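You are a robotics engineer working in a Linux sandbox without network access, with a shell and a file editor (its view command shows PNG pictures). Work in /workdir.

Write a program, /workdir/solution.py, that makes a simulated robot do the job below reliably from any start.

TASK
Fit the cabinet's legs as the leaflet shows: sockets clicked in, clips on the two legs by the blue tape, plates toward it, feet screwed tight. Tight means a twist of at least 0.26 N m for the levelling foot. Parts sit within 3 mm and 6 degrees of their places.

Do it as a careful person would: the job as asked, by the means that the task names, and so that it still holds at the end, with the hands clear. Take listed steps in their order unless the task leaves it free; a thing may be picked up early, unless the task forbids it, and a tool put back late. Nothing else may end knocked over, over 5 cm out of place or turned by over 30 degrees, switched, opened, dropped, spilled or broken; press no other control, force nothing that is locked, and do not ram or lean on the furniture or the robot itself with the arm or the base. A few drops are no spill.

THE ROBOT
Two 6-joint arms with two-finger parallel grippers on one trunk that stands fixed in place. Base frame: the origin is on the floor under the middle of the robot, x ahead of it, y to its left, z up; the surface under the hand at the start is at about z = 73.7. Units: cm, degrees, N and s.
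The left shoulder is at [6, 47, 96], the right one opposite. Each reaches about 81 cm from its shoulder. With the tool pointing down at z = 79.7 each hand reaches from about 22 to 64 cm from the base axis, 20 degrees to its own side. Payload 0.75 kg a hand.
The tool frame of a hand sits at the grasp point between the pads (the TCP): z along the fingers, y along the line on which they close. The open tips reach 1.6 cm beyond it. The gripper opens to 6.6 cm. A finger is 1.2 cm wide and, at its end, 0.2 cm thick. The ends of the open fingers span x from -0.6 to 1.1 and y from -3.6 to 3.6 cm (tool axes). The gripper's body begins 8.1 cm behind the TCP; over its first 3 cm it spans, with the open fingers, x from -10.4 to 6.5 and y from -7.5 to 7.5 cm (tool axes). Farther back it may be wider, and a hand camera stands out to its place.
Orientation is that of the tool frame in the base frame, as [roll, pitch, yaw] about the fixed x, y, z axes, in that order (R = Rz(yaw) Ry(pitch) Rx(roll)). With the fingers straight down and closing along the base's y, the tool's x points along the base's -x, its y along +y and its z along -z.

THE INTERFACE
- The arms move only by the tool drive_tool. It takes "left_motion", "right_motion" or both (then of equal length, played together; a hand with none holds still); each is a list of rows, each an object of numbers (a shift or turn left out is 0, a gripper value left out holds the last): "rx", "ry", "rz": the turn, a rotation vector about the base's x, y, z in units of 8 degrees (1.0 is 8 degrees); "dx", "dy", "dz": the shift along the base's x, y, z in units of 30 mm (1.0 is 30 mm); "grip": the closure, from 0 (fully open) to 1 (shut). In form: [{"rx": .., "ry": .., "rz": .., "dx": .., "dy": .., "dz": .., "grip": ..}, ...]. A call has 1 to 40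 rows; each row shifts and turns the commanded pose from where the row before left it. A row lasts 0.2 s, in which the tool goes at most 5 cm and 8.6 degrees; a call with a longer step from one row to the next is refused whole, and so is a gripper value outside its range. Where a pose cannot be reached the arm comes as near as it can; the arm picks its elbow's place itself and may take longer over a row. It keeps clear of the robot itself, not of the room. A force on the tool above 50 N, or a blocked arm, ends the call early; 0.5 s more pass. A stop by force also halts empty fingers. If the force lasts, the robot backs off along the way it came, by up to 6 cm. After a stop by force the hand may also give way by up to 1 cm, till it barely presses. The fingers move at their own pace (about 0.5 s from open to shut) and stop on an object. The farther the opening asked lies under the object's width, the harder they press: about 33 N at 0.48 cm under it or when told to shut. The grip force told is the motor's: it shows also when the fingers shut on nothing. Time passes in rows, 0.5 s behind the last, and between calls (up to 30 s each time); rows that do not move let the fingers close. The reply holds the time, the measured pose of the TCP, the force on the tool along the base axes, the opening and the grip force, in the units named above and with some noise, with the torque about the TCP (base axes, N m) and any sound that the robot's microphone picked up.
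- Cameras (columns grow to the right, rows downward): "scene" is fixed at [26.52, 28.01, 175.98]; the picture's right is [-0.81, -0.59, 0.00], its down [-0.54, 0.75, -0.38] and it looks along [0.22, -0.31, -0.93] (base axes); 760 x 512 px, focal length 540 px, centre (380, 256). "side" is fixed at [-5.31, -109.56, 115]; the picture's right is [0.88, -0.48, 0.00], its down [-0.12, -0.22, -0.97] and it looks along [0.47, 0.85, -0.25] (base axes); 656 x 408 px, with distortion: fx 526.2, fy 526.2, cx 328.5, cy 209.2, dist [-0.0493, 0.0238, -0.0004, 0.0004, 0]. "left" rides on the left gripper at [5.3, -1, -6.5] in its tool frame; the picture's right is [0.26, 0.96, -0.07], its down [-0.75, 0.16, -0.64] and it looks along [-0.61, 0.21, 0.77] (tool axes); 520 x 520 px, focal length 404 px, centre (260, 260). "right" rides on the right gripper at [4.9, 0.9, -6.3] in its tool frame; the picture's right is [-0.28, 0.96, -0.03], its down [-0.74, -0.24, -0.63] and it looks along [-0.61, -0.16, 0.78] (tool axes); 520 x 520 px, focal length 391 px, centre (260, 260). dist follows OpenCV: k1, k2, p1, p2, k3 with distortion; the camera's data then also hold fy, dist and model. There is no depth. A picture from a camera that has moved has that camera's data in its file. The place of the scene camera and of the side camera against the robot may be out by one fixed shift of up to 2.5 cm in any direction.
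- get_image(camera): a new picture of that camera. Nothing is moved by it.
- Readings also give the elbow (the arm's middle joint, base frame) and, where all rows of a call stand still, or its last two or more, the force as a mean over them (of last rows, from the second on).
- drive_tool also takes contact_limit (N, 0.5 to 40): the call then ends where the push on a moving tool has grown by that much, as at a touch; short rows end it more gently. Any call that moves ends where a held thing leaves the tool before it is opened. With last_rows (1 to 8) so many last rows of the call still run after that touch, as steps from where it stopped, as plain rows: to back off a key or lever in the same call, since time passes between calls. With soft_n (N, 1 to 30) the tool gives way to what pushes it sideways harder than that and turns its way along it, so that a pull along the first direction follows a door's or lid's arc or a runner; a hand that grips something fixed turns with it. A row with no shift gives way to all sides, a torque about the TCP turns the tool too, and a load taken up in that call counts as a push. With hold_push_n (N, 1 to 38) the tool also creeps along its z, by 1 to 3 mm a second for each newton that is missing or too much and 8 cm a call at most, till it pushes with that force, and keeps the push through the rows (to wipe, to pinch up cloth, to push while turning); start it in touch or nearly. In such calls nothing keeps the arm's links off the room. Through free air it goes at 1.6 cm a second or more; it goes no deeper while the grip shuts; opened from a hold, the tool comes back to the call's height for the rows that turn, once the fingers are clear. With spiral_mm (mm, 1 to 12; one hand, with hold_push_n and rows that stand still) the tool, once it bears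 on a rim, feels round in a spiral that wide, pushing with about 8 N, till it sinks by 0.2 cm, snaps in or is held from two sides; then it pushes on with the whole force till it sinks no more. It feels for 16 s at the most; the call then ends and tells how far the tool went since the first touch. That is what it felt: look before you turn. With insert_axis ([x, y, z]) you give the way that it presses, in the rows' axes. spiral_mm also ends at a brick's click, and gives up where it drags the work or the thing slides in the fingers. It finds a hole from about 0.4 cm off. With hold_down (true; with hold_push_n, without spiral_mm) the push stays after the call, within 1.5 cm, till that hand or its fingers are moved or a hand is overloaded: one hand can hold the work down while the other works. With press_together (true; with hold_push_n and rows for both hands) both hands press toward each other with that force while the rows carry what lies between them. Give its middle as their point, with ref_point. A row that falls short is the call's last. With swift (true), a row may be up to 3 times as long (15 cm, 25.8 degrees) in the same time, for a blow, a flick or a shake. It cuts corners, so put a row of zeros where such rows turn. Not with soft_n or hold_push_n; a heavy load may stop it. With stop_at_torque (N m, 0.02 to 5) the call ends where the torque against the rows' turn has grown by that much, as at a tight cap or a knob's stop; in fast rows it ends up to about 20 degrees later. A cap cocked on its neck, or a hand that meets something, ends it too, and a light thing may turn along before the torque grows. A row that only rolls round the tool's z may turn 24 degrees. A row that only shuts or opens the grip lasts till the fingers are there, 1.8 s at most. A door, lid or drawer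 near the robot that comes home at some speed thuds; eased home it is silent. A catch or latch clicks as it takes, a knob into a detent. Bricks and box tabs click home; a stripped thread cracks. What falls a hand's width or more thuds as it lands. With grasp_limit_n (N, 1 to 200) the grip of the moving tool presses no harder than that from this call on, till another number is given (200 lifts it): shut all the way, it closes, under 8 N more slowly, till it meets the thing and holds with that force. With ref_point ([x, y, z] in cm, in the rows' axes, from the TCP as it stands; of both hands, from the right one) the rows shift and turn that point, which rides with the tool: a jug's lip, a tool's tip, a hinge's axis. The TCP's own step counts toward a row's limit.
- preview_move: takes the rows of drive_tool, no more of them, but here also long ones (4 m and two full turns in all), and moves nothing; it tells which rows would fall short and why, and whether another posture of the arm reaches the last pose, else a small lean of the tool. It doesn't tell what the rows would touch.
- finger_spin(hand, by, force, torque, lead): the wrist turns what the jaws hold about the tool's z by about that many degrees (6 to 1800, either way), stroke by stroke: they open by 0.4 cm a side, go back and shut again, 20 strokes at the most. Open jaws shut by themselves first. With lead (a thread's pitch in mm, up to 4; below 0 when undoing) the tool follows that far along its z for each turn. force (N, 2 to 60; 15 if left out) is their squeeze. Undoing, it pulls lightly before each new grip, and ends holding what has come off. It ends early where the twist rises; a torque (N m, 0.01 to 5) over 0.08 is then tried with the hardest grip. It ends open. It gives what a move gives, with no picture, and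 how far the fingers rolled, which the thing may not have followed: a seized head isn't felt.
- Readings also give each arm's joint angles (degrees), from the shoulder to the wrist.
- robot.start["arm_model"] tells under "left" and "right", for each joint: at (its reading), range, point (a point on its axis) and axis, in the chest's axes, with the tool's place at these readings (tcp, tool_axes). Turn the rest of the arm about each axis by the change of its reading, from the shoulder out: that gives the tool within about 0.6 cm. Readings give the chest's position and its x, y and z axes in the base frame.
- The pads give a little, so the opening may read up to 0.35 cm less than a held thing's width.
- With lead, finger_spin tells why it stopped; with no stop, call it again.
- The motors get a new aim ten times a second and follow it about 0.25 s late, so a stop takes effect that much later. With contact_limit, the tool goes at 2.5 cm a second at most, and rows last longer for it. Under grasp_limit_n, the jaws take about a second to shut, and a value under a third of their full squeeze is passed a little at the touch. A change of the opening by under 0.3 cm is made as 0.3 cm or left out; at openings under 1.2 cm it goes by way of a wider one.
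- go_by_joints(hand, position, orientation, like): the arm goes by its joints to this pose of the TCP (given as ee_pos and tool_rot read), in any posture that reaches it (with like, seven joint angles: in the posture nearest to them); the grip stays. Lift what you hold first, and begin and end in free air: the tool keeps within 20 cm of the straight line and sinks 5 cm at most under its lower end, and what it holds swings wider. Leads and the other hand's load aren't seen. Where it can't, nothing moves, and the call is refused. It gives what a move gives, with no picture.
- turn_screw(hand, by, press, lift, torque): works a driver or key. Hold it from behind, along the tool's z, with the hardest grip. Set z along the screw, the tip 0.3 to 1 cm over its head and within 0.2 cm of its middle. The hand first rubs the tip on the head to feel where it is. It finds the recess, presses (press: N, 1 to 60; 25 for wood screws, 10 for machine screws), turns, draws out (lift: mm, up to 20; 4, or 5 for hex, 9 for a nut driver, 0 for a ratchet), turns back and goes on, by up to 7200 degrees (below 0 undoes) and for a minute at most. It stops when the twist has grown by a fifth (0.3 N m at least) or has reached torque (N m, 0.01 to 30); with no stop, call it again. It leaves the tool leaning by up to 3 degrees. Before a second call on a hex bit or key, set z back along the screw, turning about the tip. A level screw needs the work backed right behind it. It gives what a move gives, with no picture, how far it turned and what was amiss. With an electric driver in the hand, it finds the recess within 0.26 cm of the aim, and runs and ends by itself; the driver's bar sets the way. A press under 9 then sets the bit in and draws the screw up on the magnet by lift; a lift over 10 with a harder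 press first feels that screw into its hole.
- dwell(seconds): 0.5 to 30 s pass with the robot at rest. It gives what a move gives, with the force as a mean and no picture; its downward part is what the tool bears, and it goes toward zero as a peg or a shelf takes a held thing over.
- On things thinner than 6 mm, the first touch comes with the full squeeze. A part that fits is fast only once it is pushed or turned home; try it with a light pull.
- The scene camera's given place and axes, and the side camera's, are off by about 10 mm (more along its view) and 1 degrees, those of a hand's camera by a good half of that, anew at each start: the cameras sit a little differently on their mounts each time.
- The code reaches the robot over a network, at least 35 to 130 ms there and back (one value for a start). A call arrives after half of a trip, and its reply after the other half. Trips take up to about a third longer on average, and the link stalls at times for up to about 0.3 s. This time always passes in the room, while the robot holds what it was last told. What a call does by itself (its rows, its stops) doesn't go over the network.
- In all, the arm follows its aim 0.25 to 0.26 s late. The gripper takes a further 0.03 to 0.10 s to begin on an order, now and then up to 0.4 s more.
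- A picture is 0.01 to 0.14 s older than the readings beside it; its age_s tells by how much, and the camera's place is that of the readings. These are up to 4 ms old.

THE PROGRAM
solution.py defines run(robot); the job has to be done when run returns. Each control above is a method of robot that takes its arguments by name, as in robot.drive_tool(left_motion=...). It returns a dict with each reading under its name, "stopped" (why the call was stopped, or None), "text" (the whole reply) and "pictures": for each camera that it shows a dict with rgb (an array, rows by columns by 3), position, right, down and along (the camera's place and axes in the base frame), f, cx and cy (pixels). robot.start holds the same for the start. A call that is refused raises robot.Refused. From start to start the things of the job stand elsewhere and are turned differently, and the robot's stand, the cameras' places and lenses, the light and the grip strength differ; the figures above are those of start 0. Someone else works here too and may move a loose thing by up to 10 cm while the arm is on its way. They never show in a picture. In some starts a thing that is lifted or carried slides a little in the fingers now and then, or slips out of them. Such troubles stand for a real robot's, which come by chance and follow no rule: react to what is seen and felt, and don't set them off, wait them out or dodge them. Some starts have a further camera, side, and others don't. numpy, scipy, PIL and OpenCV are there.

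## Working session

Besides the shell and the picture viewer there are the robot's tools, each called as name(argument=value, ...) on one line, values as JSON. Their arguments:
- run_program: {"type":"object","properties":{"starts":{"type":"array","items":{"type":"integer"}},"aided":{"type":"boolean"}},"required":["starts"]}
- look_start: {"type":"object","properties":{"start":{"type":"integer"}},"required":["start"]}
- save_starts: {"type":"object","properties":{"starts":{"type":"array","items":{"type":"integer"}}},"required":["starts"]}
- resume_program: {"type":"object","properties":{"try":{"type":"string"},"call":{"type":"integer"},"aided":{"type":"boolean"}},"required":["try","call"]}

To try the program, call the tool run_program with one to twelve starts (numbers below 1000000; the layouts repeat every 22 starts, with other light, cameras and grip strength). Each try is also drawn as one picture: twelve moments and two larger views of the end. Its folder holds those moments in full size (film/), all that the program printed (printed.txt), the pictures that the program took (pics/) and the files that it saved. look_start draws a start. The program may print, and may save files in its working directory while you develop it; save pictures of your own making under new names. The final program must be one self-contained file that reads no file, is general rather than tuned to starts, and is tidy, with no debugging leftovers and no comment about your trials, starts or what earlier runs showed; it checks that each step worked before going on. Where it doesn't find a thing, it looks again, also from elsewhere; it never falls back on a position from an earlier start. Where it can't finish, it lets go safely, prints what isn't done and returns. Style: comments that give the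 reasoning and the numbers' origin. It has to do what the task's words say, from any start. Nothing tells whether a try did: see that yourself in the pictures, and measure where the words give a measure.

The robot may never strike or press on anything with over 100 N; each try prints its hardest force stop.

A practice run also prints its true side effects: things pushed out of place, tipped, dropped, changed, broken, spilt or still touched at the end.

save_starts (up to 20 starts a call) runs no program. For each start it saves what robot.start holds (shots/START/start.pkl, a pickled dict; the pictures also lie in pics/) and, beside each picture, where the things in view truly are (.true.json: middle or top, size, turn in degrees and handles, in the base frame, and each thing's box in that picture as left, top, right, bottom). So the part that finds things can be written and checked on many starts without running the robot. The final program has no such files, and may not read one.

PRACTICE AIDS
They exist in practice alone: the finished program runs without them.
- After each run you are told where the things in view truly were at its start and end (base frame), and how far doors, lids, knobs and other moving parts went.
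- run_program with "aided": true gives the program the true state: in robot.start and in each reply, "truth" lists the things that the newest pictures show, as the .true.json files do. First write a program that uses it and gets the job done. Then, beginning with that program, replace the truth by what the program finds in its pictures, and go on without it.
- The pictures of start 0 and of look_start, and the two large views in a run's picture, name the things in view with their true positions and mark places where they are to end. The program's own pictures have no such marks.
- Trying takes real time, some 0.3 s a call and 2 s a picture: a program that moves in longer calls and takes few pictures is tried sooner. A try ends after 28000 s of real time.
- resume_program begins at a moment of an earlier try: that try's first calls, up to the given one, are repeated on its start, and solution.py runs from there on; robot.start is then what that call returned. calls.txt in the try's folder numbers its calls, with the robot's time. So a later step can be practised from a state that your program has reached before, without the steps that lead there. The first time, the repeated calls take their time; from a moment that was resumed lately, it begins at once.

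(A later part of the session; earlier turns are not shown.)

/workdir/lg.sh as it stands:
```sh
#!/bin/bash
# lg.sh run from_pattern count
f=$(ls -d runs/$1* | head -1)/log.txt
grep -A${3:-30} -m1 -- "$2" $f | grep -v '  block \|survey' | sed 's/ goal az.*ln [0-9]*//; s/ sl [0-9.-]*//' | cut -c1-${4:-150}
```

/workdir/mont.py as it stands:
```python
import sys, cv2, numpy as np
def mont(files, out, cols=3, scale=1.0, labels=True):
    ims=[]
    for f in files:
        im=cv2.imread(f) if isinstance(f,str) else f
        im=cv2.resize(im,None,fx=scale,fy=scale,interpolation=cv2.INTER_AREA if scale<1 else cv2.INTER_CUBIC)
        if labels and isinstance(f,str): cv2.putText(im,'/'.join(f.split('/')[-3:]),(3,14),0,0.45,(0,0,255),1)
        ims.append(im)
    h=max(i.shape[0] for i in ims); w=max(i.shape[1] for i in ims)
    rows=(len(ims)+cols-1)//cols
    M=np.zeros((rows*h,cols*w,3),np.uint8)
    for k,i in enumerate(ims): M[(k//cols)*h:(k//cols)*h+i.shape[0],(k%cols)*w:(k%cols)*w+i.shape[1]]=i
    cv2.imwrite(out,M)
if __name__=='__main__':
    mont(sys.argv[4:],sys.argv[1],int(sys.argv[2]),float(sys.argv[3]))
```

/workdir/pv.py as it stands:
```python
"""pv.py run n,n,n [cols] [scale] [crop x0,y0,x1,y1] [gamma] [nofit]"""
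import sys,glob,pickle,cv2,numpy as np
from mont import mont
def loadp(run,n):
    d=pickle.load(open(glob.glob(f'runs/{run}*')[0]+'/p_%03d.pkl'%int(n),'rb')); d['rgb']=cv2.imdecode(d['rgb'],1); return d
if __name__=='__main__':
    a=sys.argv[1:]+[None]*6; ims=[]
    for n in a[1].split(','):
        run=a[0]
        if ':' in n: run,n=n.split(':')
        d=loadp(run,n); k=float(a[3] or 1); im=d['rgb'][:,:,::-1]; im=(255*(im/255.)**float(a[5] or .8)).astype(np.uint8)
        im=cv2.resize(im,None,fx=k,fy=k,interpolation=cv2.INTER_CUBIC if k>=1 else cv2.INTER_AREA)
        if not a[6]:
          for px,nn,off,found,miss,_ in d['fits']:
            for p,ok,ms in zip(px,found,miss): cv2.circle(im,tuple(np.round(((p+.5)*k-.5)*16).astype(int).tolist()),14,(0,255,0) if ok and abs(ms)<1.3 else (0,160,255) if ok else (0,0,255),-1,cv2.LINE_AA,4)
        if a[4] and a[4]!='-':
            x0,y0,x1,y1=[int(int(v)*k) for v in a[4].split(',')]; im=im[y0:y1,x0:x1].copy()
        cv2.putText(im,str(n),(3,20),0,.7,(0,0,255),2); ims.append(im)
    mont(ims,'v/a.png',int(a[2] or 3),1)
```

run_program(starts=[232,233,234,235,236,237,238,239,240,241,242,245])

```text
start 232: the program ran to its end; ended at 1524 s after 873 calls; force stops 0; side effects: none; picture: runs/027_start232/film.png
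truly, at the start (base frame, cm): cabinet floor panel middle [51.4, 6.5, 74.0], turned -91.0 degrees; cabinet leg middle [40.2, -25.4, 78.0], turned 96.0 degrees; kick board clip middle [35.5, 42.4, 74.0], turned -36.0 degrees; cabinet leg middle [48.1, -24.6, 78.0], turned 96.0 degrees; kick board clip middle [34.7, 35.0, 74.0], turned -109.0 degrees; cabinet leg middle [56.0, -23.7, 78.0], turned 3.0 degrees; cabinet leg middle [63.8, -22.9, 78.0], turned 96.0 degrees; leg socket middle [52.8, 49.2, 75.6], turned -109.0 degrees; levelling foot middle [41.0, -33.2, 75.2], turned -88.0 degrees; leg socket middle [50.0, 41.1, 75.6], turned -109.0 degrees; levelling foot middle [48.9, -32.3, 75.2], turned -85.0 degrees; leg socket middle [60.9, 46.4, 75.6], turned -109.0 degrees; levelling foot middle [56.8, -31.5, 75.2], turned -169.0 degrees; leg socket middle [58.1, 38.3, 75.6], turned -109.0 degrees; levelling foot middle [64.6, -30.7, 75.2], turned 170.0 degrees; leg block middle [52.4, -28.1, 74.2], turned -84.0 degrees
truly, at the end (base frame, cm): cabinet floor panel middle [51.4, 1.7, 74.0], turned -91.0 degrees; cabinet leg middle [59.7, -11.4, 80.2], turned 89.0 degrees; kick board clip middle [42.7, 14.8, 78.3], turned -90.0 degrees; cabinet leg middle [42.5, -11.0, 80.2], turned 89.0 degrees; kick board clip middle [42.0, -11.0, 78.3], turned -93.0 degrees; cabinet leg middle [43.1, 14.8, 80.2], turned -1.0 degrees; cabinet leg middle [60.3, 14.4, 80.2], turned 89.0 degrees; leg socket middle [42.5, -11.0, 75.6], turned -91.0 degrees; levelling foot middle [42.5, -11.0, 84.6], turned 58.0 degrees; leg socket middle [60.3, 14.4, 75.6], turned -91.0 degrees; levelling foot middle [59.7, -11.4, 84.6], turned 42.0 degrees; leg socket middle [59.7, -11.4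, 75.6], turned 89.0 degrees; levelling foot middle [43.1, 14.8, 84.6], turned -17.0 degrees; leg socket middle [43.2, 14.9, 75.6], turned -91.0 degrees; levelling foot middle [60.3, 14.4, 84.6], turned -25.0 degrees; socket block middle [55.5, 43.8, 74.0], turned -109.0 degrees
All legs are fitted.

start 233: the program ran to its end; ended at 1494 s after 891 calls; force stops 0; side effects: none; picture: runs/027_start233/film.png
truly, at the start (base frame, cm): cabinet floor panel middle [47.9, 7.0, 74.4], turned -93.0 degrees; cabinet leg middle [34.9, -23.5, 78.8], turned 180.0 degrees; kick board clip middle [36.9, 44.0, 74.4], turned -60.0 degrees; cabinet leg middle [43.7, -23.0, 78.8], turned -174.0 degrees; kick board clip middle [34.2, 33.2, 74.4], turned -86.0 degrees; cabinet leg middle [52.6, -22.5, 78.8], turned 93.0 degrees; cabinet leg middle [61.5, -21.9, 78.8], turned 93.0 degrees; leg socket middle [51.9, 43.5, 76.2], turned 98.0 degrees; levelling foot middle [35.4, -32.2, 75.7], turned 175.0 degrees; leg socket middle [53.3, 34.0, 76.2], turned 98.0 degrees; levelling foot middle [44.2, -31.7, 75.7], turned -8.0 degrees; leg socket middle [61.5, 44.9, 76.2], turned 98.0 degrees; levelling foot middle [53.1, -31.2, 75.7], turned -2.0 degrees; leg socket middle [62.8, 35.4, 76.2], turned 100.0 degrees; levelling foot middle [62.0, -30.7, 75.7], turned 130.0 degrees; leg block middle [48.4, -27.2, 74.6], turned -87.0 degrees
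truly, at the end (base frame, cm): cabinet floor panel middle [47.1, 4.0, 74.4], turned -93.0 degrees; cabinet leg middle [55.9, -10.9, 81.3], turned 177.0 degrees; kick board clip middle [36.2, -9.9, 79.2], turned -95.0 degrees; cabinet leg middle [36.7, -10.0, 81.3], turned 177.0 degrees; kick board clip middle [37.6, 18.9, 79.2], turned -93.0 degrees; cabinet leg middle [38.1, 18.9, 81.3], turned 177.0 degrees; cabinet leg middle [57.3, 17.9, 81.3], turned 177.0 degrees; leg socket middle [57.4, 18.0, 76.2], turned 87.0 degrees; levelling foot middle [55.9, -10.9, 86.2], turned -158.0 degrees; leg socket middle [38.2, 18.9, 76.2], turned 87.0 degrees; levelling foot middle [36.7, -10.0, 86.2], turned 52.0 degrees; leg socket middle [56.0, -10.9, 76.2], turned 87.0 degrees; levelling foot middle [38.1, 18.9, 86.2], turned 52.0 degrees; leg socket middle [36.7, -10.0, 76.2], turned 87.0 degrees; levelling foot middle [57.3, 17.9, 86.2], turned -157.0 degrees; leg block middle [48.4, -27.2, 74.6], turned -87.0 degrees
All legs are fitted.

start 234: the program ran to its end; ended at 1610 s after 974 calls; force stops 0; side effects: none; picture: runs/027_start234/film.png
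truly, at the start (base frame, cm): cabinet floor panel middle [49.5, 10.9, 74.7], turned -96.0 degrees; cabinet leg middle [46.2, -16.9, 78.7], turned 67.0 degrees; kick board clip middle [37.3, 45.3, 74.7], turned -84.0 degrees; cabinet leg middle [53.6, -20.0, 78.7], turned 67.0 degrees; kick board clip middle [43.7, 40.0, 74.7], turned -119.0 degrees; cabinet leg middle [61.1, -23.1, 78.7], turned 71.0 degrees; cabinet leg middle [68.5, -26.1, 78.7], turned 154.0 degrees; leg socket middle [59.8, 52.1, 76.3], turned -100.0 degrees; levelling foot middle [43.2, -24.2, 75.9], turned 95.0 degrees; leg socket middle [58.3, 43.5, 76.3], turned -100.0 degrees; levelling foot middle [50.6, -27.3, 75.9], turned -125.0 degrees; leg socket middle [68.4, 50.6, 76.3], turned -100.0 degrees; levelling foot middle [58.0, -30.4, 75.9], turned -128.0 degrees; leg socket middle [66.9, 42.0, 76.3], turned -100.0 degrees; levelling foot middle [65.4, -33.5, 75.9], turned 111.0 degrees; leg block middle [55.8, -25.3, 74.9], turned -113.0 degrees
truly, at the end (base frame, cm): cabinet floor panel middle [51.5, 5.8, 74.7], turned -108.0 degrees; cabinet leg middle [55.7, -9.3, 81.0], turned 72.0 degrees; kick board clip middle [46.8, 21.1, 79.1], turned -108.0 degrees; cabinet leg middle [39.2, -3.9, 81.0], turned 71.0 degrees; kick board clip middle [38.7, -3.8, 79.1], turned -108.0 degrees; cabinet leg middle [47.3, 20.9, 81.0], turned 161.0 degrees; cabinet leg middle [63.8, 15.6, 81.0], turned -108.0 degrees; leg socket middle [63.9, 15.5, 76.3], turned -108.0 degrees; levelling foot middle [39.2, -3.9, 85.4], turned -164.0 degrees; leg socket middle [47.3, 20.9, 76.3], turned -108.0 degrees; levelling foot middle [47.3, 20.9, 85.4], turned -22.0 degrees; leg socket middle [39.2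, -4.0, 76.3], turned -108.0 degrees; levelling foot middle [55.7, -9.3, 85.4], turned -44.0 degrees; leg socket middle [55.7, -9.4, 76.3], turned -108.0 degrees; levelling foot middle [63.8, 15.6, 85.4], turned -111.0 degrees
putting the panel back: the panel doesn't go all the way back
putting the panel back: the panel doesn't go all the way back
All legs are fitted.

start 235: the program ran to its end; ended at 1442 s after 849 calls; force stops 0; side effects: none; picture: runs/027_start235/film.png
truly, at the start (base frame, cm): cabinet floor panel middle [51.3, 7.5, 74.5], turned -108.0 degrees; cabinet leg middle [44.0, -26.2, 78.4], turned 94.0 degrees; kick board clip middle [51.4, 42.7, 74.5], turned -43.0 degrees; cabinet leg middle [51.8, -25.6, 78.4], turned 94.0 degrees; kick board clip middle [39.5, 32.2, 74.5], turned -118.0 degrees; cabinet leg middle [59.7, -25.0, 78.4], turned -90.0 degrees; cabinet leg middle [67.5, -24.4, 78.4], turned 91.0 degrees; leg socket middle [61.9, 40.2, 76.1], turned -88.0 degrees; levelling foot middle [44.6, -34.0, 75.6], turned -154.0 degrees; leg socket middle [62.2, 31.7, 76.1], turned -88.0 degrees; levelling foot middle [52.4, -33.4, 75.6], turned -59.0 degrees; leg socket middle [70.5, 40.6, 76.1], turned -88.0 degrees; levelling foot middle [60.3, -32.8, 75.6], turned -85.0 degrees; leg socket middle [70.8, 32.0, 76.1], turned -88.0 degrees; levelling foot middle [68.1, -32.2, 75.6], turned 47.0 degrees; leg block middle [56.1, -29.3, 74.7], turned -86.0 degrees
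truly, at the end (base frame, cm): cabinet floor panel middle [50.5, 3.4, 74.5], turned -101.0 degrees; cabinet leg middle [56.4, -10.8, 80.6], turned 79.0 degrees; kick board clip middle [39.2, -7.4, 78.8], turned -102.0 degrees; cabinet leg middle [44.5, 17.6, 80.6], turned 79.0 degrees; kick board clip middle [44.0, 17.6, 78.8], turned -99.0 degrees; cabinet leg middle [39.6, -7.5, 80.6], turned -11.0 degrees; cabinet leg middle [61.2, 14.3, 80.6], turned 169.0 degrees; leg socket middle [44.5, 17.6, 76.1], turned -101.0 degrees; levelling foot middle [39.6, -7.5, 84.9], turned 46.0 degrees; leg socket middle [61.3, 14.3, 76.1], turned -101.0 degrees; levelling foot middle [44.5, 17.6, 84.9], turned -134.0 degrees; leg socket middle [56.4, -10.8, 76.1], turned -101.0 degrees; levelling foot middle [56.4, -10.8, 84.9], turned 113.0 degrees; leg socket middle [39.7, -7.6, 76.1], turned -101.0 degrees; levelling foot middle [61.2, 14.3, 84.9], turned -82.0 degrees
All legs are fitted.

start 236: the program ran to its end; ended at 1641 s after 953 calls; force stops 0; side effects: none; picture: runs/027_start236/film.png
truly, at the start (base frame, cm): cabinet floor panel middle [53.2, 5.4, 74.0], turned -69.0 degrees; cabinet leg middle [38.4, -27.3, 78.4], turned 100.0 degrees; kick board clip middle [41.0, 46.1, 74.0], turned -84.0 degrees; cabinet leg middle [47.0, -25.8, 78.4], turned 100.0 degrees; kick board clip middle [40.2, 33.7, 74.0], turned -78.0 degrees; cabinet leg middle [55.7, -24.3, 78.4], turned -83.0 degrees; cabinet leg middle [64.3, -22.8, 78.4], turned -75.0 degrees; leg socket middle [49.2, 47.4, 75.7], turned 96.0 degrees; levelling foot middle [39.9, -35.9, 75.3], turned -129.0 degrees; leg socket middle [50.3, 38.0, 75.7], turned 96.0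 degrees; levelling foot middle [48.5, -34.4, 75.3], turned -82.0 degrees; leg socket middle [58.7, 48.5, 75.7], turned 96.0 degrees; levelling foot middle [57.2, -32.8, 75.3], turned -171.0 degrees; leg socket middle [59.7, 39.0, 75.7], turned 96.0 degrees; levelling foot middle [65.8, -31.3, 75.3], turned 82.0 degrees; leg block middle [52.1, -29.4, 74.2], turned -80.0 degrees
truly, at the end (base frame, cm): cabinet floor panel middle [52.4, 4.2, 74.0], turned -88.0 degrees; cabinet leg middle [62.5, -9.7, 80.8], turned 92.0 degrees; kick board clip middle [41.9, 18.0, 78.8], turned -86.0 degrees; cabinet leg middle [43.4, -10.4, 80.8], turned 92.0 degrees; kick board clip middle [42.9, -10.4, 78.8], turned -88.0 degrees; cabinet leg middle [42.3, 18.2, 80.8], turned -88.0 degrees; cabinet leg middle [61.4, 18.9, 80.8], turned -88.0 degrees; leg socket middle [62.5, -9.7, 75.7], turned 92.0 degrees; levelling foot middle [42.3, 18.2, 85.7], turned -145.0 degrees; leg socket middle [42.4, 18.2, 75.7], turned 92.0 degrees; levelling foot middle [43.4, -10.4, 85.7], turned -120.0 degrees; leg socket middle [43.5, -10.4, 75.7], turned 92.0 degrees; levelling foot middle [62.5, -9.7, 85.7], turned 140.0 degrees; leg socket middle [61.4, 18.9, 75.7], turned 92.0 degrees; levelling foot middle [61.4, 18.9, 85.7], turned 77.0 degrees; socket block middle [54.4, 43.2, 74.0], turned -84.0 degrees
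All legs are fitted.

start 237: the program ran to its end; ended at 1497 s after 843 calls; force stops 0; side effects: none; picture: runs/027_start237/film.png
truly, at the start (base frame, cm): cabinet floor panel middle [50.7, -1.7, 74.8], turned -85.0 degrees; cabinet leg middle [34.2, -33.5, 78.7], turned 5.0 degrees; kick board clip middle [42.6, 39.0, 74.8], turned -38.0 degrees; cabinet leg middle [42.0, -32.6, 78.7], turned 96.0 degrees; kick board clip middle [37.3, 29.8, 74.8], turned -139.0 degrees; cabinet leg middle [49.9, -31.7, 78.7], turned 96.0 degrees; cabinet leg middle [57.8, -30.8, 78.7], turned 96.0 degrees; leg socket middle [63.2, 34.9, 76.4], turned -86.0 degrees; levelling foot middle [35.0, -41.3, 75.9], turned -127.0 degrees; leg socket middle [63.8, 26.3, 76.4], turned -86.0 degrees; levelling foot middle [42.9, -40.4, 75.9], turned -125.0 degrees; leg socket middle [71.8, 35.5, 76.4], turned -86.0 degrees; levelling foot middle [50.8, -39.5, 75.9], turned -157.0 degrees; leg socket middle [72.4, 26.9, 76.4], turned -86.0 degrees; levelling foot middle [58.7, -38.6, 75.9], turned -21.0 degrees; leg block middle [46.4, -36.1, 75.0], turned -84.0 degrees
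truly, at the end (base frame, cm): cabinet floor panel middle [50.5, 0.0, 74.8], turned -85.0 degrees; cabinet leg middle [60.2, -12.1, 80.9], turned 4.0 degrees; kick board clip middle [42.6, -13.6, 79.1], turned -85.0 degrees; cabinet leg middle [43.1, -13.6, 80.9], turned 94.0 degrees; kick board clip middle [40.4, 12.1, 79.1], turned -86.0 degrees; cabinet leg middle [40.8, 12.1, 80.9], turned -176.0 degrees; cabinet leg middle [58.0, 13.6, 80.9], turned -175.0 degrees; leg socket middle [40.9, 12.2, 76.4], turned -85.0 degrees; levelling foot middle [40.8, 12.1, 85.3], turned -25.0 degrees; leg socket middle [58.0, 13.6, 76.4], turned -85.0 degrees; levelling foot middle [60.2, -12.1, 85.3], turned -18.0 degrees; leg socket middle [60.2, -12.2, 76.4], turned -85.0 degrees; levelling foot middle [43.1, -13.6, 85.3], turned -41.0 degrees; leg socket middle [43.1, -13.6, 76.4], turned -85.0 degrees; levelling foot middle [58.0, 13.6, 85.3], turned 110.0 degrees; leg block middle [46.5, -36.2, 75.0], turned -83.0 degrees
back left foot: the fingers don't get round the foot
All legs are fitted.

start 238: the program ran to its end; ended at 1527 s after 878 calls; force stops 0; side effects: none; picture: runs/027_start238/film.png
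truly, at the start (base frame, cm): cabinet floor panel middle [55.5, 1.9, 74.4], turned -96.0 degrees; cabinet leg middle [43.2, -24.1, 78.7], turned 80.0 degrees; kick board clip middle [44.4, 42.3, 74.4], turned -95.0 degrees; cabinet leg middle [51.5, -25.6, 78.7], turned -6.0 degrees; kick board clip middle [44.3, 31.2, 74.4], turned -86.0 degrees; cabinet leg middle [59.9, -27.0, 78.7], turned 175.0 degrees; cabinet leg middle [68.2, -28.5, 78.7], turned 80.0 degrees; leg socket middle [59.6, 42.8, 76.1], turned 82.0 degrees; levelling foot middle [41.7, -32.4, 75.6], turned -162.0 degrees; leg socket middle [58.2, 33.7, 76.1], turned 82.0 degrees; levelling foot middle [50.1, -33.8, 75.6], turned 116.0 degrees; leg socket middle [68.7, 41.5, 76.1], turned 79.0 degrees; levelling foot middle [58.4, -35.3, 75.6], turned -47.0 degrees; leg socket middle [67.3, 32.4, 76.1], turned 82.0 degrees; levelling foot middle [66.8, -36.8, 75.6], turned 161.0 degrees; leg block middle [55.0, -30.5, 74.6], turned -100.0 degrees
truly, at the end (base frame, cm): cabinet floor panel middle [55.2, 0.8, 74.4], turned -90.0 degrees; cabinet leg middle [64.4, -13.0, 81.0], turned 90.0 degrees; kick board clip middle [45.5, 14.6, 79.0], turned -89.0 degrees; cabinet leg middle [46.0, -13.0, 81.0], turned 0.0 degrees; kick board clip middle [45.5, -12.9, 79.0], turned -90.0 degrees; cabinet leg middle [46.0, 14.6, 81.0], turned 180.0 degrees; cabinet leg middle [64.4, 14.6, 81.0], turned 90.0 degrees; leg socket middle [64.4, 14.6, 76.1], turned 90.0 degrees; levelling foot middle [46.0, 14.6, 85.7], turned -127.0 degrees; leg socket middle [46.0, 14.7, 76.1], turned 90.0 degrees; levelling foot middle [46.0, -13.0, 85.7], turned 136.0 degrees; leg socket middle [64.4, -13.0, 76.1],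 turned 90.0 degrees; levelling foot middle [64.4, -13.0, 85.7], turned -45.0 degrees; leg socket middle [46.0, -13.0, 76.1], turned 90.0 degrees; levelling foot middle [64.4, 14.6, 85.7], turned -149.0 degrees; leg block middle [55.1, -30.5, 74.6], turned -100.0 degrees
All legs are fitted.

start 239: the program ran to its end; ended at 2041 s after 1262 calls; force stops 1, the hardest at 50 N; side effects: none; picture: runs/027_start239/film.png
truly, at the start (base frame, cm): cabinet floor panel middle [53.3, 12.1, 74.9], turned -97.0 degrees; cabinet leg middle [40.3, -24.9, 79.0], turned -75.0 degrees; kick board clip middle [36.2, 47.9, 74.9], turned -76.0 degrees; cabinet leg middle [48.4, -22.9, 79.0], turned 104.0 degrees; kick board clip middle [37.1, 37.1, 74.9], turned -82.0 degrees; cabinet leg middle [56.5, -20.9, 79.0], turned 11.0 degrees; cabinet leg middle [64.5, -18.9, 79.0], turned 101.0 degrees; leg socket middle [45.2, 52.2, 76.5], turned 112.0 degrees; levelling foot middle [42.2, -32.9, 76.1], turned -167.0 degrees; leg socket middle [48.7, 43.8, 76.5], turned 110.0 degrees; levelling foot middle [50.3, -30.9, 76.1], turned 94.0 degrees; leg socket middle [53.6, 55.6, 76.5], turned 112.0 degrees; levelling foot middle [58.4, -28.9, 76.1], turned -125.0 degrees; leg socket middle [57.0, 47.3, 76.5], turned 112.0 degrees; levelling foot middle [66.5, -26.9, 76.1], turned 159.0 degrees; leg block middle [53.4, -26.0, 75.1], turned -76.0 degrees
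truly, at the end (base frame, cm): cabinet floor panel middle [52.9, 12.0, 74.9], turned -98.0 degrees; cabinet leg middle [45.8, 26.6, 81.3], turned -99.0 degrees; kick board clip middle [45.3, 26.7, 79.4], turned -98.0 degrees; cabinet leg middle [48.3, -22.9, 79.0], turned 104.0 degrees; kick board clip middle [37.1, 37.1, 74.9], turned -82.0 degrees; cabinet leg middle [63.7, 24.2, 81.3], turned 81.0 degrees; cabinet leg middle [60.1, -2.8, 81.3], turned 82.0 degrees; leg socket middle [60.0, -2.7, 76.5], turned 82.0 degrees; levelling foot middle [45.8, 26.6, 85.9], turned 143.0 degrees; leg socket middle [42.1, -0.4, 76.9], turned 82.0 degrees; levelling foot middle [63.7, 24.2, 85.9], turned 70.0 degrees; leg socket middle [63.7, 24.2, 76.5], turned 82.0 degrees; levelling foot middle [58.4, -28.9, 76.1], turned -125.0 degrees; leg socket middle [45.8, 26.6, 76.5], turned 82.0 degrees; levelling foot middle [60.1, -2.8, 86.2], turned 15.0 degrees; socket block middle [51.1, 49.6, 74.9], turned -68.0 degrees
front right socket: the panel isn't where it was
front right socket: the panel isn't where it was
front right socket: the panel isn't where it was
front right socket: the panel isn't where it was
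front right socket: the panel isn't where it was
front right socket: the panel isn't where it was
back right socket: the socket can't be brought there as it is held
back right socket: the right arm was stopped (stopped in row 2 (right hand): the force on the tool passed its limit at 50 N (the readings are from after the stop); the commanded pose is now the measured one)
back right foot: the foot is out of reach
back right foot: the foot is out of reach
back right foot: the foot is out of reach
back right foot: the foot is out of reach
back right foot: the foot is out of reach
back right foot: the foot is out of reach
Not done: front right socket, front right leg, front right clip, back right foot, front right foot

start 240: the program ran to its end; ended at 1927 s after 1075 calls; force stops 0; side effects: none; picture: runs/027_start240/film.png
truly, at the start (base frame, cm): cabinet floor panel middle [55.8, 5.8, 74.5], turned -126.0 degrees; cabinet leg middle [45.6, -30.3, 78.4], turned 76.0 degrees; kick board clip middle [44.5, 36.5, 74.5], turned -95.0 degrees; cabinet leg middle [53.3, -32.2, 78.4], turned -18.0 degrees; kick board clip middle [45.7, 29.4, 74.5], turned -110.0 degrees; cabinet leg middle [60.9, -34.1, 78.4], turned -103.0 degrees; cabinet leg middle [68.6, -36.0, 78.4], turned 77.0 degrees; leg socket middle [65.5, 42.4, 76.0], turned -130.0 degrees; levelling foot middle [43.7, -37.9, 75.6], turned -134.0 degrees; leg socket middle [60.0, 35.8, 76.0], turned -130.0 degrees; levelling foot middle [51.4, -39.8, 75.6], turned -83.0 degrees; leg socket middle [72.1, 36.9, 76.0], turned -130.0 degrees; levelling foot middle [59.0, -41.7, 75.6], turned -142.0 degrees; leg socket middle [66.5, 30.3, 76.0], turned -130.0 degrees; levelling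 foot middle [66.7, -43.6, 75.6], turned 109.0 degrees; leg block middle [56.1, -37.0, 74.6], turned -104.0 degrees
truly, at the end (base frame, cm): cabinet floor panel middle [55.3, 5.8, 74.5], turned -102.0 degrees; cabinet leg middle [60.9, -8.7, 80.6], turned 78.0 degrees; kick board clip middle [43.9, -5.0, 78.7], turned -103.0 degrees; cabinet leg middle [44.2, -5.1, 80.6], turned -12.0 degrees; kick board clip middle [49.4, 20.2, 78.7], turned -103.0 degrees; cabinet leg middle [49.7, 20.1, 80.6], turned -12.0 degrees; cabinet leg middle [66.3, 16.5, 80.6], turned 78.0 degrees; leg socket middle [66.4, 16.6, 76.0], turned -102.0 degrees; levelling foot middle [66.3, 16.5, 85.0], turned 161.0 degrees; leg socket middle [49.6, 20.2, 76.0], turned -102.0 degrees; levelling foot middle [60.9, -8.7, 85.0], turned 11.0 degrees; leg socket middle [44.2, -5.0, 76.0], turned -102.0 degrees; levelling foot middle [44.2, -5.1, 85.0], turned -26.0 degrees; leg socket middle [60.9, -8.6, 76.0], turned -102.0 degrees; levelling foot middle [49.7, 20.1, 85.0], turned -128.0 degrees; leg block middle [56.0, -37.0, 74.6], turned -104.0 degrees
front right foot: the right arm was stopped (stopped in row 18 (right hand): the held thing left the tool; the commanded pose is now the measured one)
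All legs are fitted.

start 241: the program ran to its end; ended at 1478 s after 797 calls; force stops 0; side effects: none; picture: runs/027_start241/film.png
truly, at the start (base frame, cm): cabinet floor panel middle [48.4, -5.0, 74.3], turned -89.0 degrees; cabinet leg middle [35.6, -30.2, 78.3], turned 83.0 degrees; kick board clip middle [42.3, 36.4, 74.3], turned -114.0 degrees; cabinet leg middle [43.5, -31.2, 78.3], turned 83.0 degrees; kick board clip middle [50.2, 26.6, 74.3], turned -102.0 degrees; cabinet leg middle [51.5, -32.1, 78.3], turned -102.0 degrees; cabinet leg middle [59.4, -33.1, 78.3], turned 83.0 degrees; leg socket middle [63.7, 31.2, 75.9], turned -101.0 degrees; levelling foot middle [34.6, -38.1, 75.5], turned 127.0 degrees; leg socket middle [62.1, 22.7, 75.9], turned -101.0 degrees; levelling foot middle [42.6, -39.0, 75.5], turned -100.0 degrees; leg socket middle [72.3, 29.6, 75.9], turned -101.0 degrees; levelling foot middle [50.5, -40.0, 75.5], turned -17.0 degrees; leg socket middle [70.7, 21.1, 75.9], turned -101.0 degrees; levelling foot middle [58.5, -41.0, 75.5], turned 91.0 degrees; leg block middle [47.0, -35.7, 74.5], turned -97.0 degrees
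truly, at the end (base frame, cm): cabinet floor panel middle [48.6, -1.8, 74.3], turned -93.0 degrees; cabinet leg middle [56.7, -15.2, 80.5], turned 87.0 degrees; kick board clip middle [38.9, -14.4, 78.7], turned -92.0 degrees; cabinet leg middle [39.4, -14.4, 80.5], turned 86.0 degrees; kick board clip middle [40.0, 11.7, 78.7], turned -93.0 degrees; cabinet leg middle [40.5, 11.7, 80.5], turned -93.0 degrees; cabinet leg middle [57.9, 10.9, 80.5], turned 177.0 degrees; leg socket middle [57.9, 10.9, 75.9], turned -93.0 degrees; levelling foot middle [56.7, -15.2, 85.0], turned 179.0 degrees; leg socket middle [40.5, 11.7, 75.9], turned -93.0 degrees; levelling foot middle [57.9, 10.9, 85.0], turned 17.0 degrees; leg socket middle [56.7, -15.2, 75.9], turned -93.0 degrees; levelling foot middle [40.5, 11.7, 85.0], turned 73.0 degrees; leg socket middle [39.4, -14.4, 75.9], turned -93.0 degrees; levelling foot middle [39.4, -14.4, 85.0], turned -167.0 degrees; leg block middle [46.9, -35.7, 74.5], turned -97.0 degrees
All legs are fitted.

start 242: the program ran to its end; ended at 2292 s after 1186 calls; force stops 0; side effects: none; picture: runs/027_start242/film.png
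truly, at the start (base frame, cm): cabinet floor panel middle [55.0, 3.6, 74.5], turned -70.0 degrees; cabinet leg middle [34.9, -31.0, 78.4], turned 85.0 degrees; kick board clip middle [44.6, 37.3, 74.5], turned -89.0 degrees; cabinet leg middle [42.6, -31.3, 78.4], turned 88.0 degrees; kick board clip middle [46.3, 27.3, 74.5], turned -111.0 degrees; cabinet leg middle [50.3, -31.5, 78.4], turned 88.0 degrees; cabinet leg middle [58.0, -31.8, 78.4], turned 88.0 degrees; leg socket middle [60.4, 39.2, 76.1], turned -77.0 degrees; levelling foot middle [34.6, -38.6, 75.6], turned -67.0 degrees; leg socket middle [62.3, 31.1, 76.1], turned -77.0 degrees; levelling foot middle [42.3, -38.9, 75.6], turned -47.0 degrees; leg socket middle [68.5, 41.2, 76.1], turned -77.0 degrees; levelling foot middle [50.0, -39.1, 75.6], turned -81.0 degrees; leg socket middle [70.4, 33.0, 76.1], turned -77.0 degrees; levelling foot middle [57.7, -39.4, 75.6], turned 53.0 degrees; leg block middle [46.3, -35.3, 74.7], turned -92.0 degrees
truly, at the end (base frame, cm): cabinet floor panel middle [55.3, 0.1, 74.5], turned -94.0 degrees; cabinet leg middle [62.7, -13.0, 80.5], turned 86.0 degrees; kick board clip middle [47.4, 13.1, 78.7], turned -91.0 degrees; cabinet leg middle [64.5, 12.0, 80.5], turned 86.0 degrees; kick board clip middle [45.6, -11.9, 78.7], turned -94.0 degrees; cabinet leg middle [46.1, -11.9, 80.5], turned 86.0 degrees; cabinet leg middle [47.8, 13.1, 80.5], turned 86.0 degrees; leg socket middle [47.9, 13.2, 76.1], turned -94.0 degrees; levelling foot middle [62.7, -13.0, 84.8], turned 120.0 degrees; leg socket middle [64.5, 12.0, 76.1], turned -94.0 degrees; levelling foot middle [47.8, 13.1, 84.8], turned 129.0 degrees; leg socket middle [62.8, -13.0, 76.1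], turned -94.0 degrees; levelling foot middle [46.1, -11.9, 84.8], turned 99.0 degrees; leg socket middle [46.1, -11.9, 76.1], turned -94.0 degrees; levelling foot middle [64.5, 12.0, 84.8], turned -103.0 degrees
back right leg: the panel isn't where it was
back right leg: the panel isn't where it was
back right leg: the panel isn't where it was
front right leg: no loose leg is to be seen
front right leg: the panel isn't where it was
front right leg: the panel isn't where it was
back left leg: no loose leg is to be seen
back left leg: the leg can't be made out in the fingers
front left leg: the leg isn't where it was
front right clip: the panel isn't where it was
All legs are fitted.

start 245: the program ran to its end; ended at 1542 s after 918 calls; force stops 0; side effects: none; picture: runs/027_start245/film.png
truly, at the start (base frame, cm): cabinet floor panel middle [53.7, 11.2, 75.7], turned -83.0 degrees; cabinet leg middle [42.7, -16.8, 79.5], turned 74.0 degrees; kick board clip middle [42.5, 54.6, 75.7], turned -74.0 degrees; cabinet leg middle [50.0, -19.0, 79.5], turned -18.0 degrees; kick board clip middle [42.2, 38.9, 75.7], turned -156.0 degrees; cabinet leg middle [57.4, -21.1, 79.5], turned -111.0 degrees; cabinet leg middle [64.8, -23.2, 79.5], turned -110.0 degrees; leg socket middle [55.1, 47.7, 77.2], turned -66.0 degrees; levelling foot middle [40.6, -24.1, 76.8], turned -145.0 degrees; leg socket middle [58.4, 40.1, 77.2], turned -66.0 degrees; levelling foot middle [47.9, -26.2, 76.8], turned -30.0 degrees; leg socket middle [62.7, 51.0, 77.2], turned -66.0 degrees; levelling foot middle [55.3, -28.4, 76.8], turned -93.0 degrees; leg socket middle [66.0, 43.4, 77.2], turned -66.0 degrees; levelling foot middle [62.6, -30.5, 76.8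], turned -152.0 degrees
truly, at the end (base frame, cm): cabinet floor panel middle [52.8, 6.6, 75.7], turned -102.0 degrees; cabinet leg middle [58.3, -7.3, 81.6], turned 78.0 degrees; kick board clip middle [46.9, 20.6, 79.8], turned -101.0 degrees; cabinet leg middle [42.0, -3.8, 81.7], turned -13.0 degrees; kick board clip middle [41.6, -3.6, 79.9], turned -104.0 degrees; cabinet leg middle [47.3, 20.6, 81.6], turned -102.0 degrees; cabinet leg middle [63.6, 17.0, 81.6], turned -12.0 degrees; leg socket middle [63.6, 17.1, 77.2], turned -102.0 degrees; levelling foot middle [58.3, -7.3, 85.9], turned -49.0 degrees; leg socket middle [47.4, 20.6, 77.2], turned -102.0 degrees; levelling foot middle [42.0, -3.8, 85.9], turned 78.0 degrees; leg socket middle [58.3, -7.4, 77.2], turned -102.0 degrees; levelling foot middle [47.3, 20.6, 85.9], turned 18.0 degrees; leg socket middle [42.0, -3.8, 77.2], turned -102.0 degrees; levelling foot middle [63.6, 17.0, 85.9], turned -18.0 degrees; socket block middle [60.3, 45.6, 75.7], turned -67.0 degrees
All legs are fitted.
```

```bash
cd /workdir; ./lg.sh 027_start239 "== front right socket 0" 30 190 | sed -n '6,28p'; python3 pv.py 027_start239 29,30,32 3 0.8
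```

```text
 151 #27 c90   panel sup 1.00/64 [0.04 0.02 0.00 0.03 -0.01 0.11] panel[53.08 12.15 75.91] y-97 t0.0
 158 #27 c95   down l[42.20 5.81 79.48] az -42 ln 0 Fz 7 Tz -0.03 gap 4.06 off[0.07 -0.14 0.01]
 170 #28 c101   sight sup 0.92/165 0.86 0 sup 0.59/126 0.44 104
 170 #28 c101   look 12.50 [0.06 0.02 0.17] socket[42.30 5.79 77.29] y68 t0.6
 174 #28 c103   round r[42.08 5.48 79.82] az 50 ln 20 Fz 2 Tz -0.01 gap 6.20 off[0.00 -0.06 -0.08]
 181 #29 c108   load sup 0.98/132 [-0.02 -0.06 -0.07 0.29 0.10 -0.46] socket[46.12 -5.34 82.92] y82 t0.5
 181 #29 c108   panel sup 0.89/201 [-0.09 -0.04 0.01 -0.00 0.04 0.08] panel[53.05 12.24 75.92] y-97 t0.0
 192 #29 c118   touch r[42.13 -0.52 79.50] az 66 ln 19 Fz 1 Tz -0.09 gap 4.06 off[-0.07 0.03 -0.02]
 193 #29 c119   circle 0.00 r[42.17 -0.65 78.95] az 66 ln 19 Fz 13 Tz 0.02 gap 4.06 off[-0.04 -0.10 -0.57]
 194 #29 c120   press 18 r[42.16 -0.65 78.86] az 66 ln 19 Fz 17 Tz 0.10 gap 4.06 off[-0.04 -0.10 0.55] 
 195 #29 c121   press 23 r[42.17 -0.66 78.76] az 66 ln 19 Fz 22 Tz 0.09 gap 4.06 off[-0.03 -0.12 0.45] 
 196 #29 c122   press 28 r[42.13 -0.70 78.57] az 66 ln 19 Fz 26 Tz 0.05 gap 4.06 off[-0.07 -0.16 0.26] 
 202 #30 c127   panel sup 0.67/153 sup 0.69/156 [-0.13 0.11 0.05 0.12 0.17 -0.06] panel[53.11 12.20 75.97] y-97 t0.2
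 202 #30 c127   panel sup 0.67/153 sup 0.69/156 [-0.13 0.11 0.05 0.12 0.17 -0.05] panel[53.11 12.20 75.97] y-97 t0.2
 202 #30 c127 PRINT front right socket: the panel isn't where it was
 202 #30 c127 == front right socket 1
 223 #32 c139   panel sup 0.66/152 sup 0.69/158 [-0.09 0.05 0.04 0.07 0.10 0.06] panel[53.10 12.23 75.95] y-97 t0.1
 223 #32 c139   panel sup 0.66/152 sup 0.69/158 [-0.09 0.05 0.04 0.07 0.10 0.06] panel[53.10 12.23 75.95] y-97 t0.1
 223 #32 c139 PRINT front right socket: the panel isn't where it was
 223 #32 c139 == front right socket 2
```

View /workdir/v/a.png

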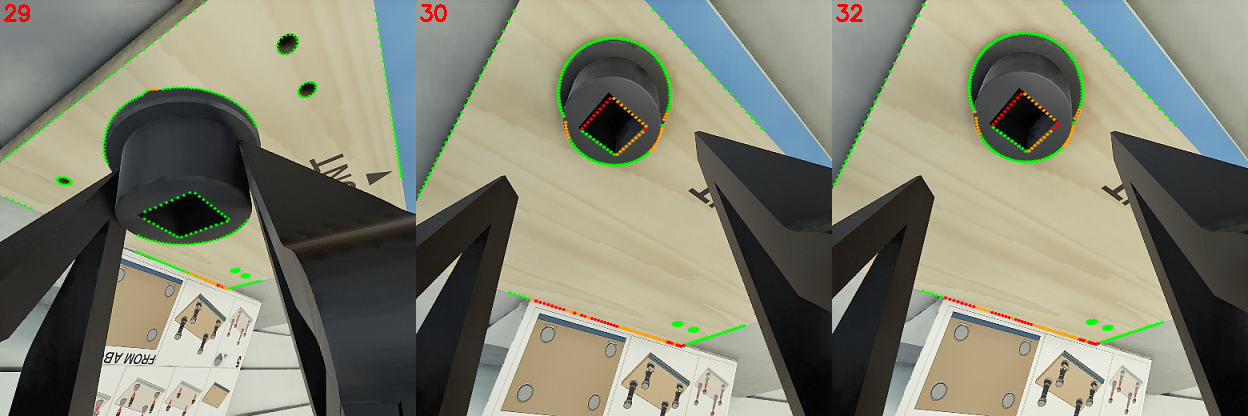

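```bash
cd /workdir && grep -B3 "PRINT" runs/027_start242/log.txt | grep -v "  block\| survey \|stops so far\|^--" | sed 's/ goal az.*//; s/panel\[.*//' | cut -c1-150 | head -44
```

```text
 373 #43 c254   load sup 0.64/70 [0.21 -0.13 -0.08 0.07 14.82 -25.70] leg[40.66 -8.51 84.86] y61 t15.9
 373 #43 c254   panel sup 0.00/1 sup 0.18/77 [0.00 0.00 0.00 0.00 0.00 0.00] 
 373 #43 c254   panel sup 0.00/1 sup 0.00/1 [2.34 3.13 0.00 0.00 0.00 6.00] 
 373 #43 c254 PRINT back right leg: the panel isn't where it was
 395 #45 c265   load sup 0.80/54 [0.01 0.04 -0.03 -0.28 7.93 -5.68] leg[41.04 -15.48 80.05] y65 t8.8
 395 #45 c265   panel sup 0.00/18 [-0.00 0.00 0.00 -0.00 -0.00 0.00] 
 395 #45 c265   panel sup 0.53/15 sup 1.00/17 [-4.39 13.78 0.02 -0.75 0.40 -43.65] 
 395 #45 c265 PRINT back right leg: the panel isn't where it was
 460 #49 c310   press 9 r[49.59 -10.84 82.23] az 42 ln 12 sl 6.5 Fz 14 Tz -0.08 gap 2.81 off[-0.05 -0.12 0.04]
 466 #50 c315   panel sup 0.59/34 sup 0.72/50 [-0.07 0.01 0.00 0.00 0.00 -0.19] 
 466 #50 c315   panel sup 0.57/35 sup 0.71/49 [0.15 0.01 0.00 -0.00 0.00 -0.19] 
 466 #50 c315 PRINT back right leg: the panel isn't where it was
 603 #67 c359   search [56.00 -5.00 96.00] leg[58.12 -17.76 74.93] y-106 t90.0
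 613 #68 c361   sight
 613 #68 c361   search [56.00 -5.00 96.00] None
 613 #68 c361 PRINT front right leg: no loose leg is to be seen
 656 #72 c382   load sup 0.76/71 [-0.18 -0.21 1.57 4.82 -5.67 -3.07] leg[34.95 -12.84 87.32] y86 t7.8
 656 #72 c382   panel sup 0.05/21 sup 1.00/23 [-0.04 -0.03 -0.00 0.00 0.00 0.06] 
 656 #72 c382   panel sup 0.29/21 [-0.38 -3.01 -0.00 -0.00 0.00 -0.52] 
 656 #72 c382 PRINT front right leg: the panel isn't where it was
 704 #76 c412   load sup 0.91/77 [0.04 -0.10 0.01 0.28 0.41 1.42] leg[35.30 -12.62 85.72] y91 t0.5
 704 #76 c412   panel sup 0.35/34 sup 1.00/19 [-0.17 0.03 -0.08 0.25 0.33 0.39] 
 704 #76 c412   panel sup 0.53/34 sup 1.00/19 [-0.25 0.01 -0.12 0.33 0.51 0.57] 
 704 #76 c412 PRINT front right leg: the panel isn't where it was
 964 #98 c535   search [40.00 -5.00 96.00] None
 975 #99 c537   sight
 975 #99 c537   search [56.00 -5.00 96.00] None
 975 #99 c537 PRINT back left leg: no loose leg is to be seen
1002 #102 c551   look 30.00 [-0.42 0.81 1.24] leg[48.30 -17.71 77.19] y84 t3.7
1021 #102 c558   round r[48.28 -17.93 79.96] az 30 ln 0 sl 7.7 Fz -3 Tz -0.10 gap 4.99 off[0.06 -0.01 -0.06]
1029 #103 c563   load sup 0.49/55 [0.01 0.02 0.23 -1.09 -9.01 0.01] leg[41.17 -10.70 83.39] y89 t9.1
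1029 #103 c563 PRINT back left leg: the leg can't be made out in the fingers
1163 #113 c624   righting leg[32.14 26.77 75.28] y-4 t90.1 51.87 left
1166 #114 c626   sight
1169 #115 c628   sight
1169 #115 c628 PRINT front left leg: the leg isn't where it was
1455 #129 c797   press 9 r[32.55 -10.64 79.92] az 20 ln 1 sl 13.9 Fz 11 Tz 0.03 gap 3.72 off[-0.12 -0.09 -0.01]
1460 #130 c802   panel sup 0.29/101 sup 1.00/37 sup 0.62/68 [-0.38 -0.44 -0.07 -0.23 -0.59 2.21] 
1460 #130 c802   panel sup 0.60/85 sup 0.15/71 sup 0.22/95 [-3.32 -1.13 0.01 0.05 0.01 4.51] 
1460 #130 c802 PRINT front right clip: the panel isn't where it was
2288 #156 c1185   panel sup 0.64/39 sup 0.95/39 sup 1.00/16 [-0.04 0.16 0.02 0.19 0.03 0.02] 
2288 #156 c1185   seat sup 0.93/90 [0.02 -0.11 0.05 -0.84 0.24 0.52] clip[46.37 -11.56 78.00] y-93 t0.7
2288 #156 c1185 == clearing the hands 0
2292 #156 c1186 PRINT All legs are fitted.
```

```bash
cd /workdir && python3 pv.py 027_start242 42,43,45,50,72,76,103,130 4 0.6; grep -n " #4[2-9] \| #5[0-6] " runs/027_start242/log.txt | grep -v "  block\| survey \|stops so far\|  down [0-9]\|  sight\|  panel" | sed 's/ goal az.*//; s/^[0-9]*: *//' | cut -c1-130 | head -24
```

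```text
358 #42 c244   look 12.50 [-0.11 0.07 0.02] leg[35.49 -30.76 75.86] y87 t0.2
364 #42 c249   round r[35.39 -30.77 79.99] az 40 ln 12 sl 29.4 Fz -2 Tz 0.04 gap 4.97 off[-0.03 0.05 -0.04]
373 #43 c254   load sup 0.64/70 [0.21 -0.13 -0.08 0.07 14.82 -25.70] leg[40.66 -8.51 84.86] y61 t15.9
373 #43 c254 PRINT back right leg: the panel isn't where it was
373 #43 c254 == back right leg 1
395 #45 c265   load sup 0.80/54 [0.01 0.04 -0.03 -0.28 7.93 -5.68] leg[41.04 -15.48 80.05] y65 t8.8
395 #45 c265 PRINT back right leg: the panel isn't where it was
395 #45 c265 == back right leg 2
420 #47 c277   load sup 0.71/52 [0.05 -0.02 0.02 -0.15 1.55 10.59] leg[37.35 -10.55 80.42] y55 t1.6
427 #47 c283   down r[40.90 -5.31 81.22] az 28 ln 36 sl 15.0 Fz 5 Tz 0.02 gap 2.83 off[0.00 -0.02 0.06]
434 #48 c288   look 12.50 [0.24 0.02 0.01] leg[41.68 -5.15 77.14] y58 t0.5
442 #48 c295   round r[41.64 -5.20 81.32] az 20 ln 12 sl 7.6 Fz -3 Tz -0.01 gap 4.99 off[0.08 -0.01 0.03]
448 #49 c300   load sup 0.94/80 [-0.04 -0.09 0.08 0.35 0.64 8.67] leg[41.47 -8.03 85.88] y98 t0.7
455 #49 c306   touch r[49.62 -10.72 83.73] az 42 ln 12 sl 6.2 Fz 3 Tz 0.00 gap 2.81 off[-0.01 -0.01 -0.13]
456 #49 c307   circle 0.00 r[49.38 -11.01 82.69] az 42 ln 12 sl 6.4 Fz 4 Tz -0.01 gap 2.81 off[-0.26 -0.30 -1.17]
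459 #49 c309   press 4 r[49.58 -10.82 82.22] az 42 ln 12 sl 6.4 Fz 9 Tz 0.01 gap 2.81 off[-0.05 -0.10 0.04]
460 #49 c310   press 9 r[49.59 -10.84 82.23] az 42 ln 12 sl 6.5 Fz 14 Tz -0.08 gap 2.81 off[-0.05 -0.12 0.04]
466 #50 c315 PRINT back right leg: the panel isn't where it was
466 #50 c315 == back right leg 3
484 #52 c327   seat sup 0.97/98 [-0.07 0.10 -0.00 0.59 0.28 1.91] leg[49.69 -10.93 77.95] y-89 t0.6
484 #52 c327 == front right leg 0
488 #53 c330   search [42.00 47.00 96.00] None
498 #54 c332   search [61.00 47.00 96.00] None
507 #55 c334   search [60.00 25.00 96.00] None
```

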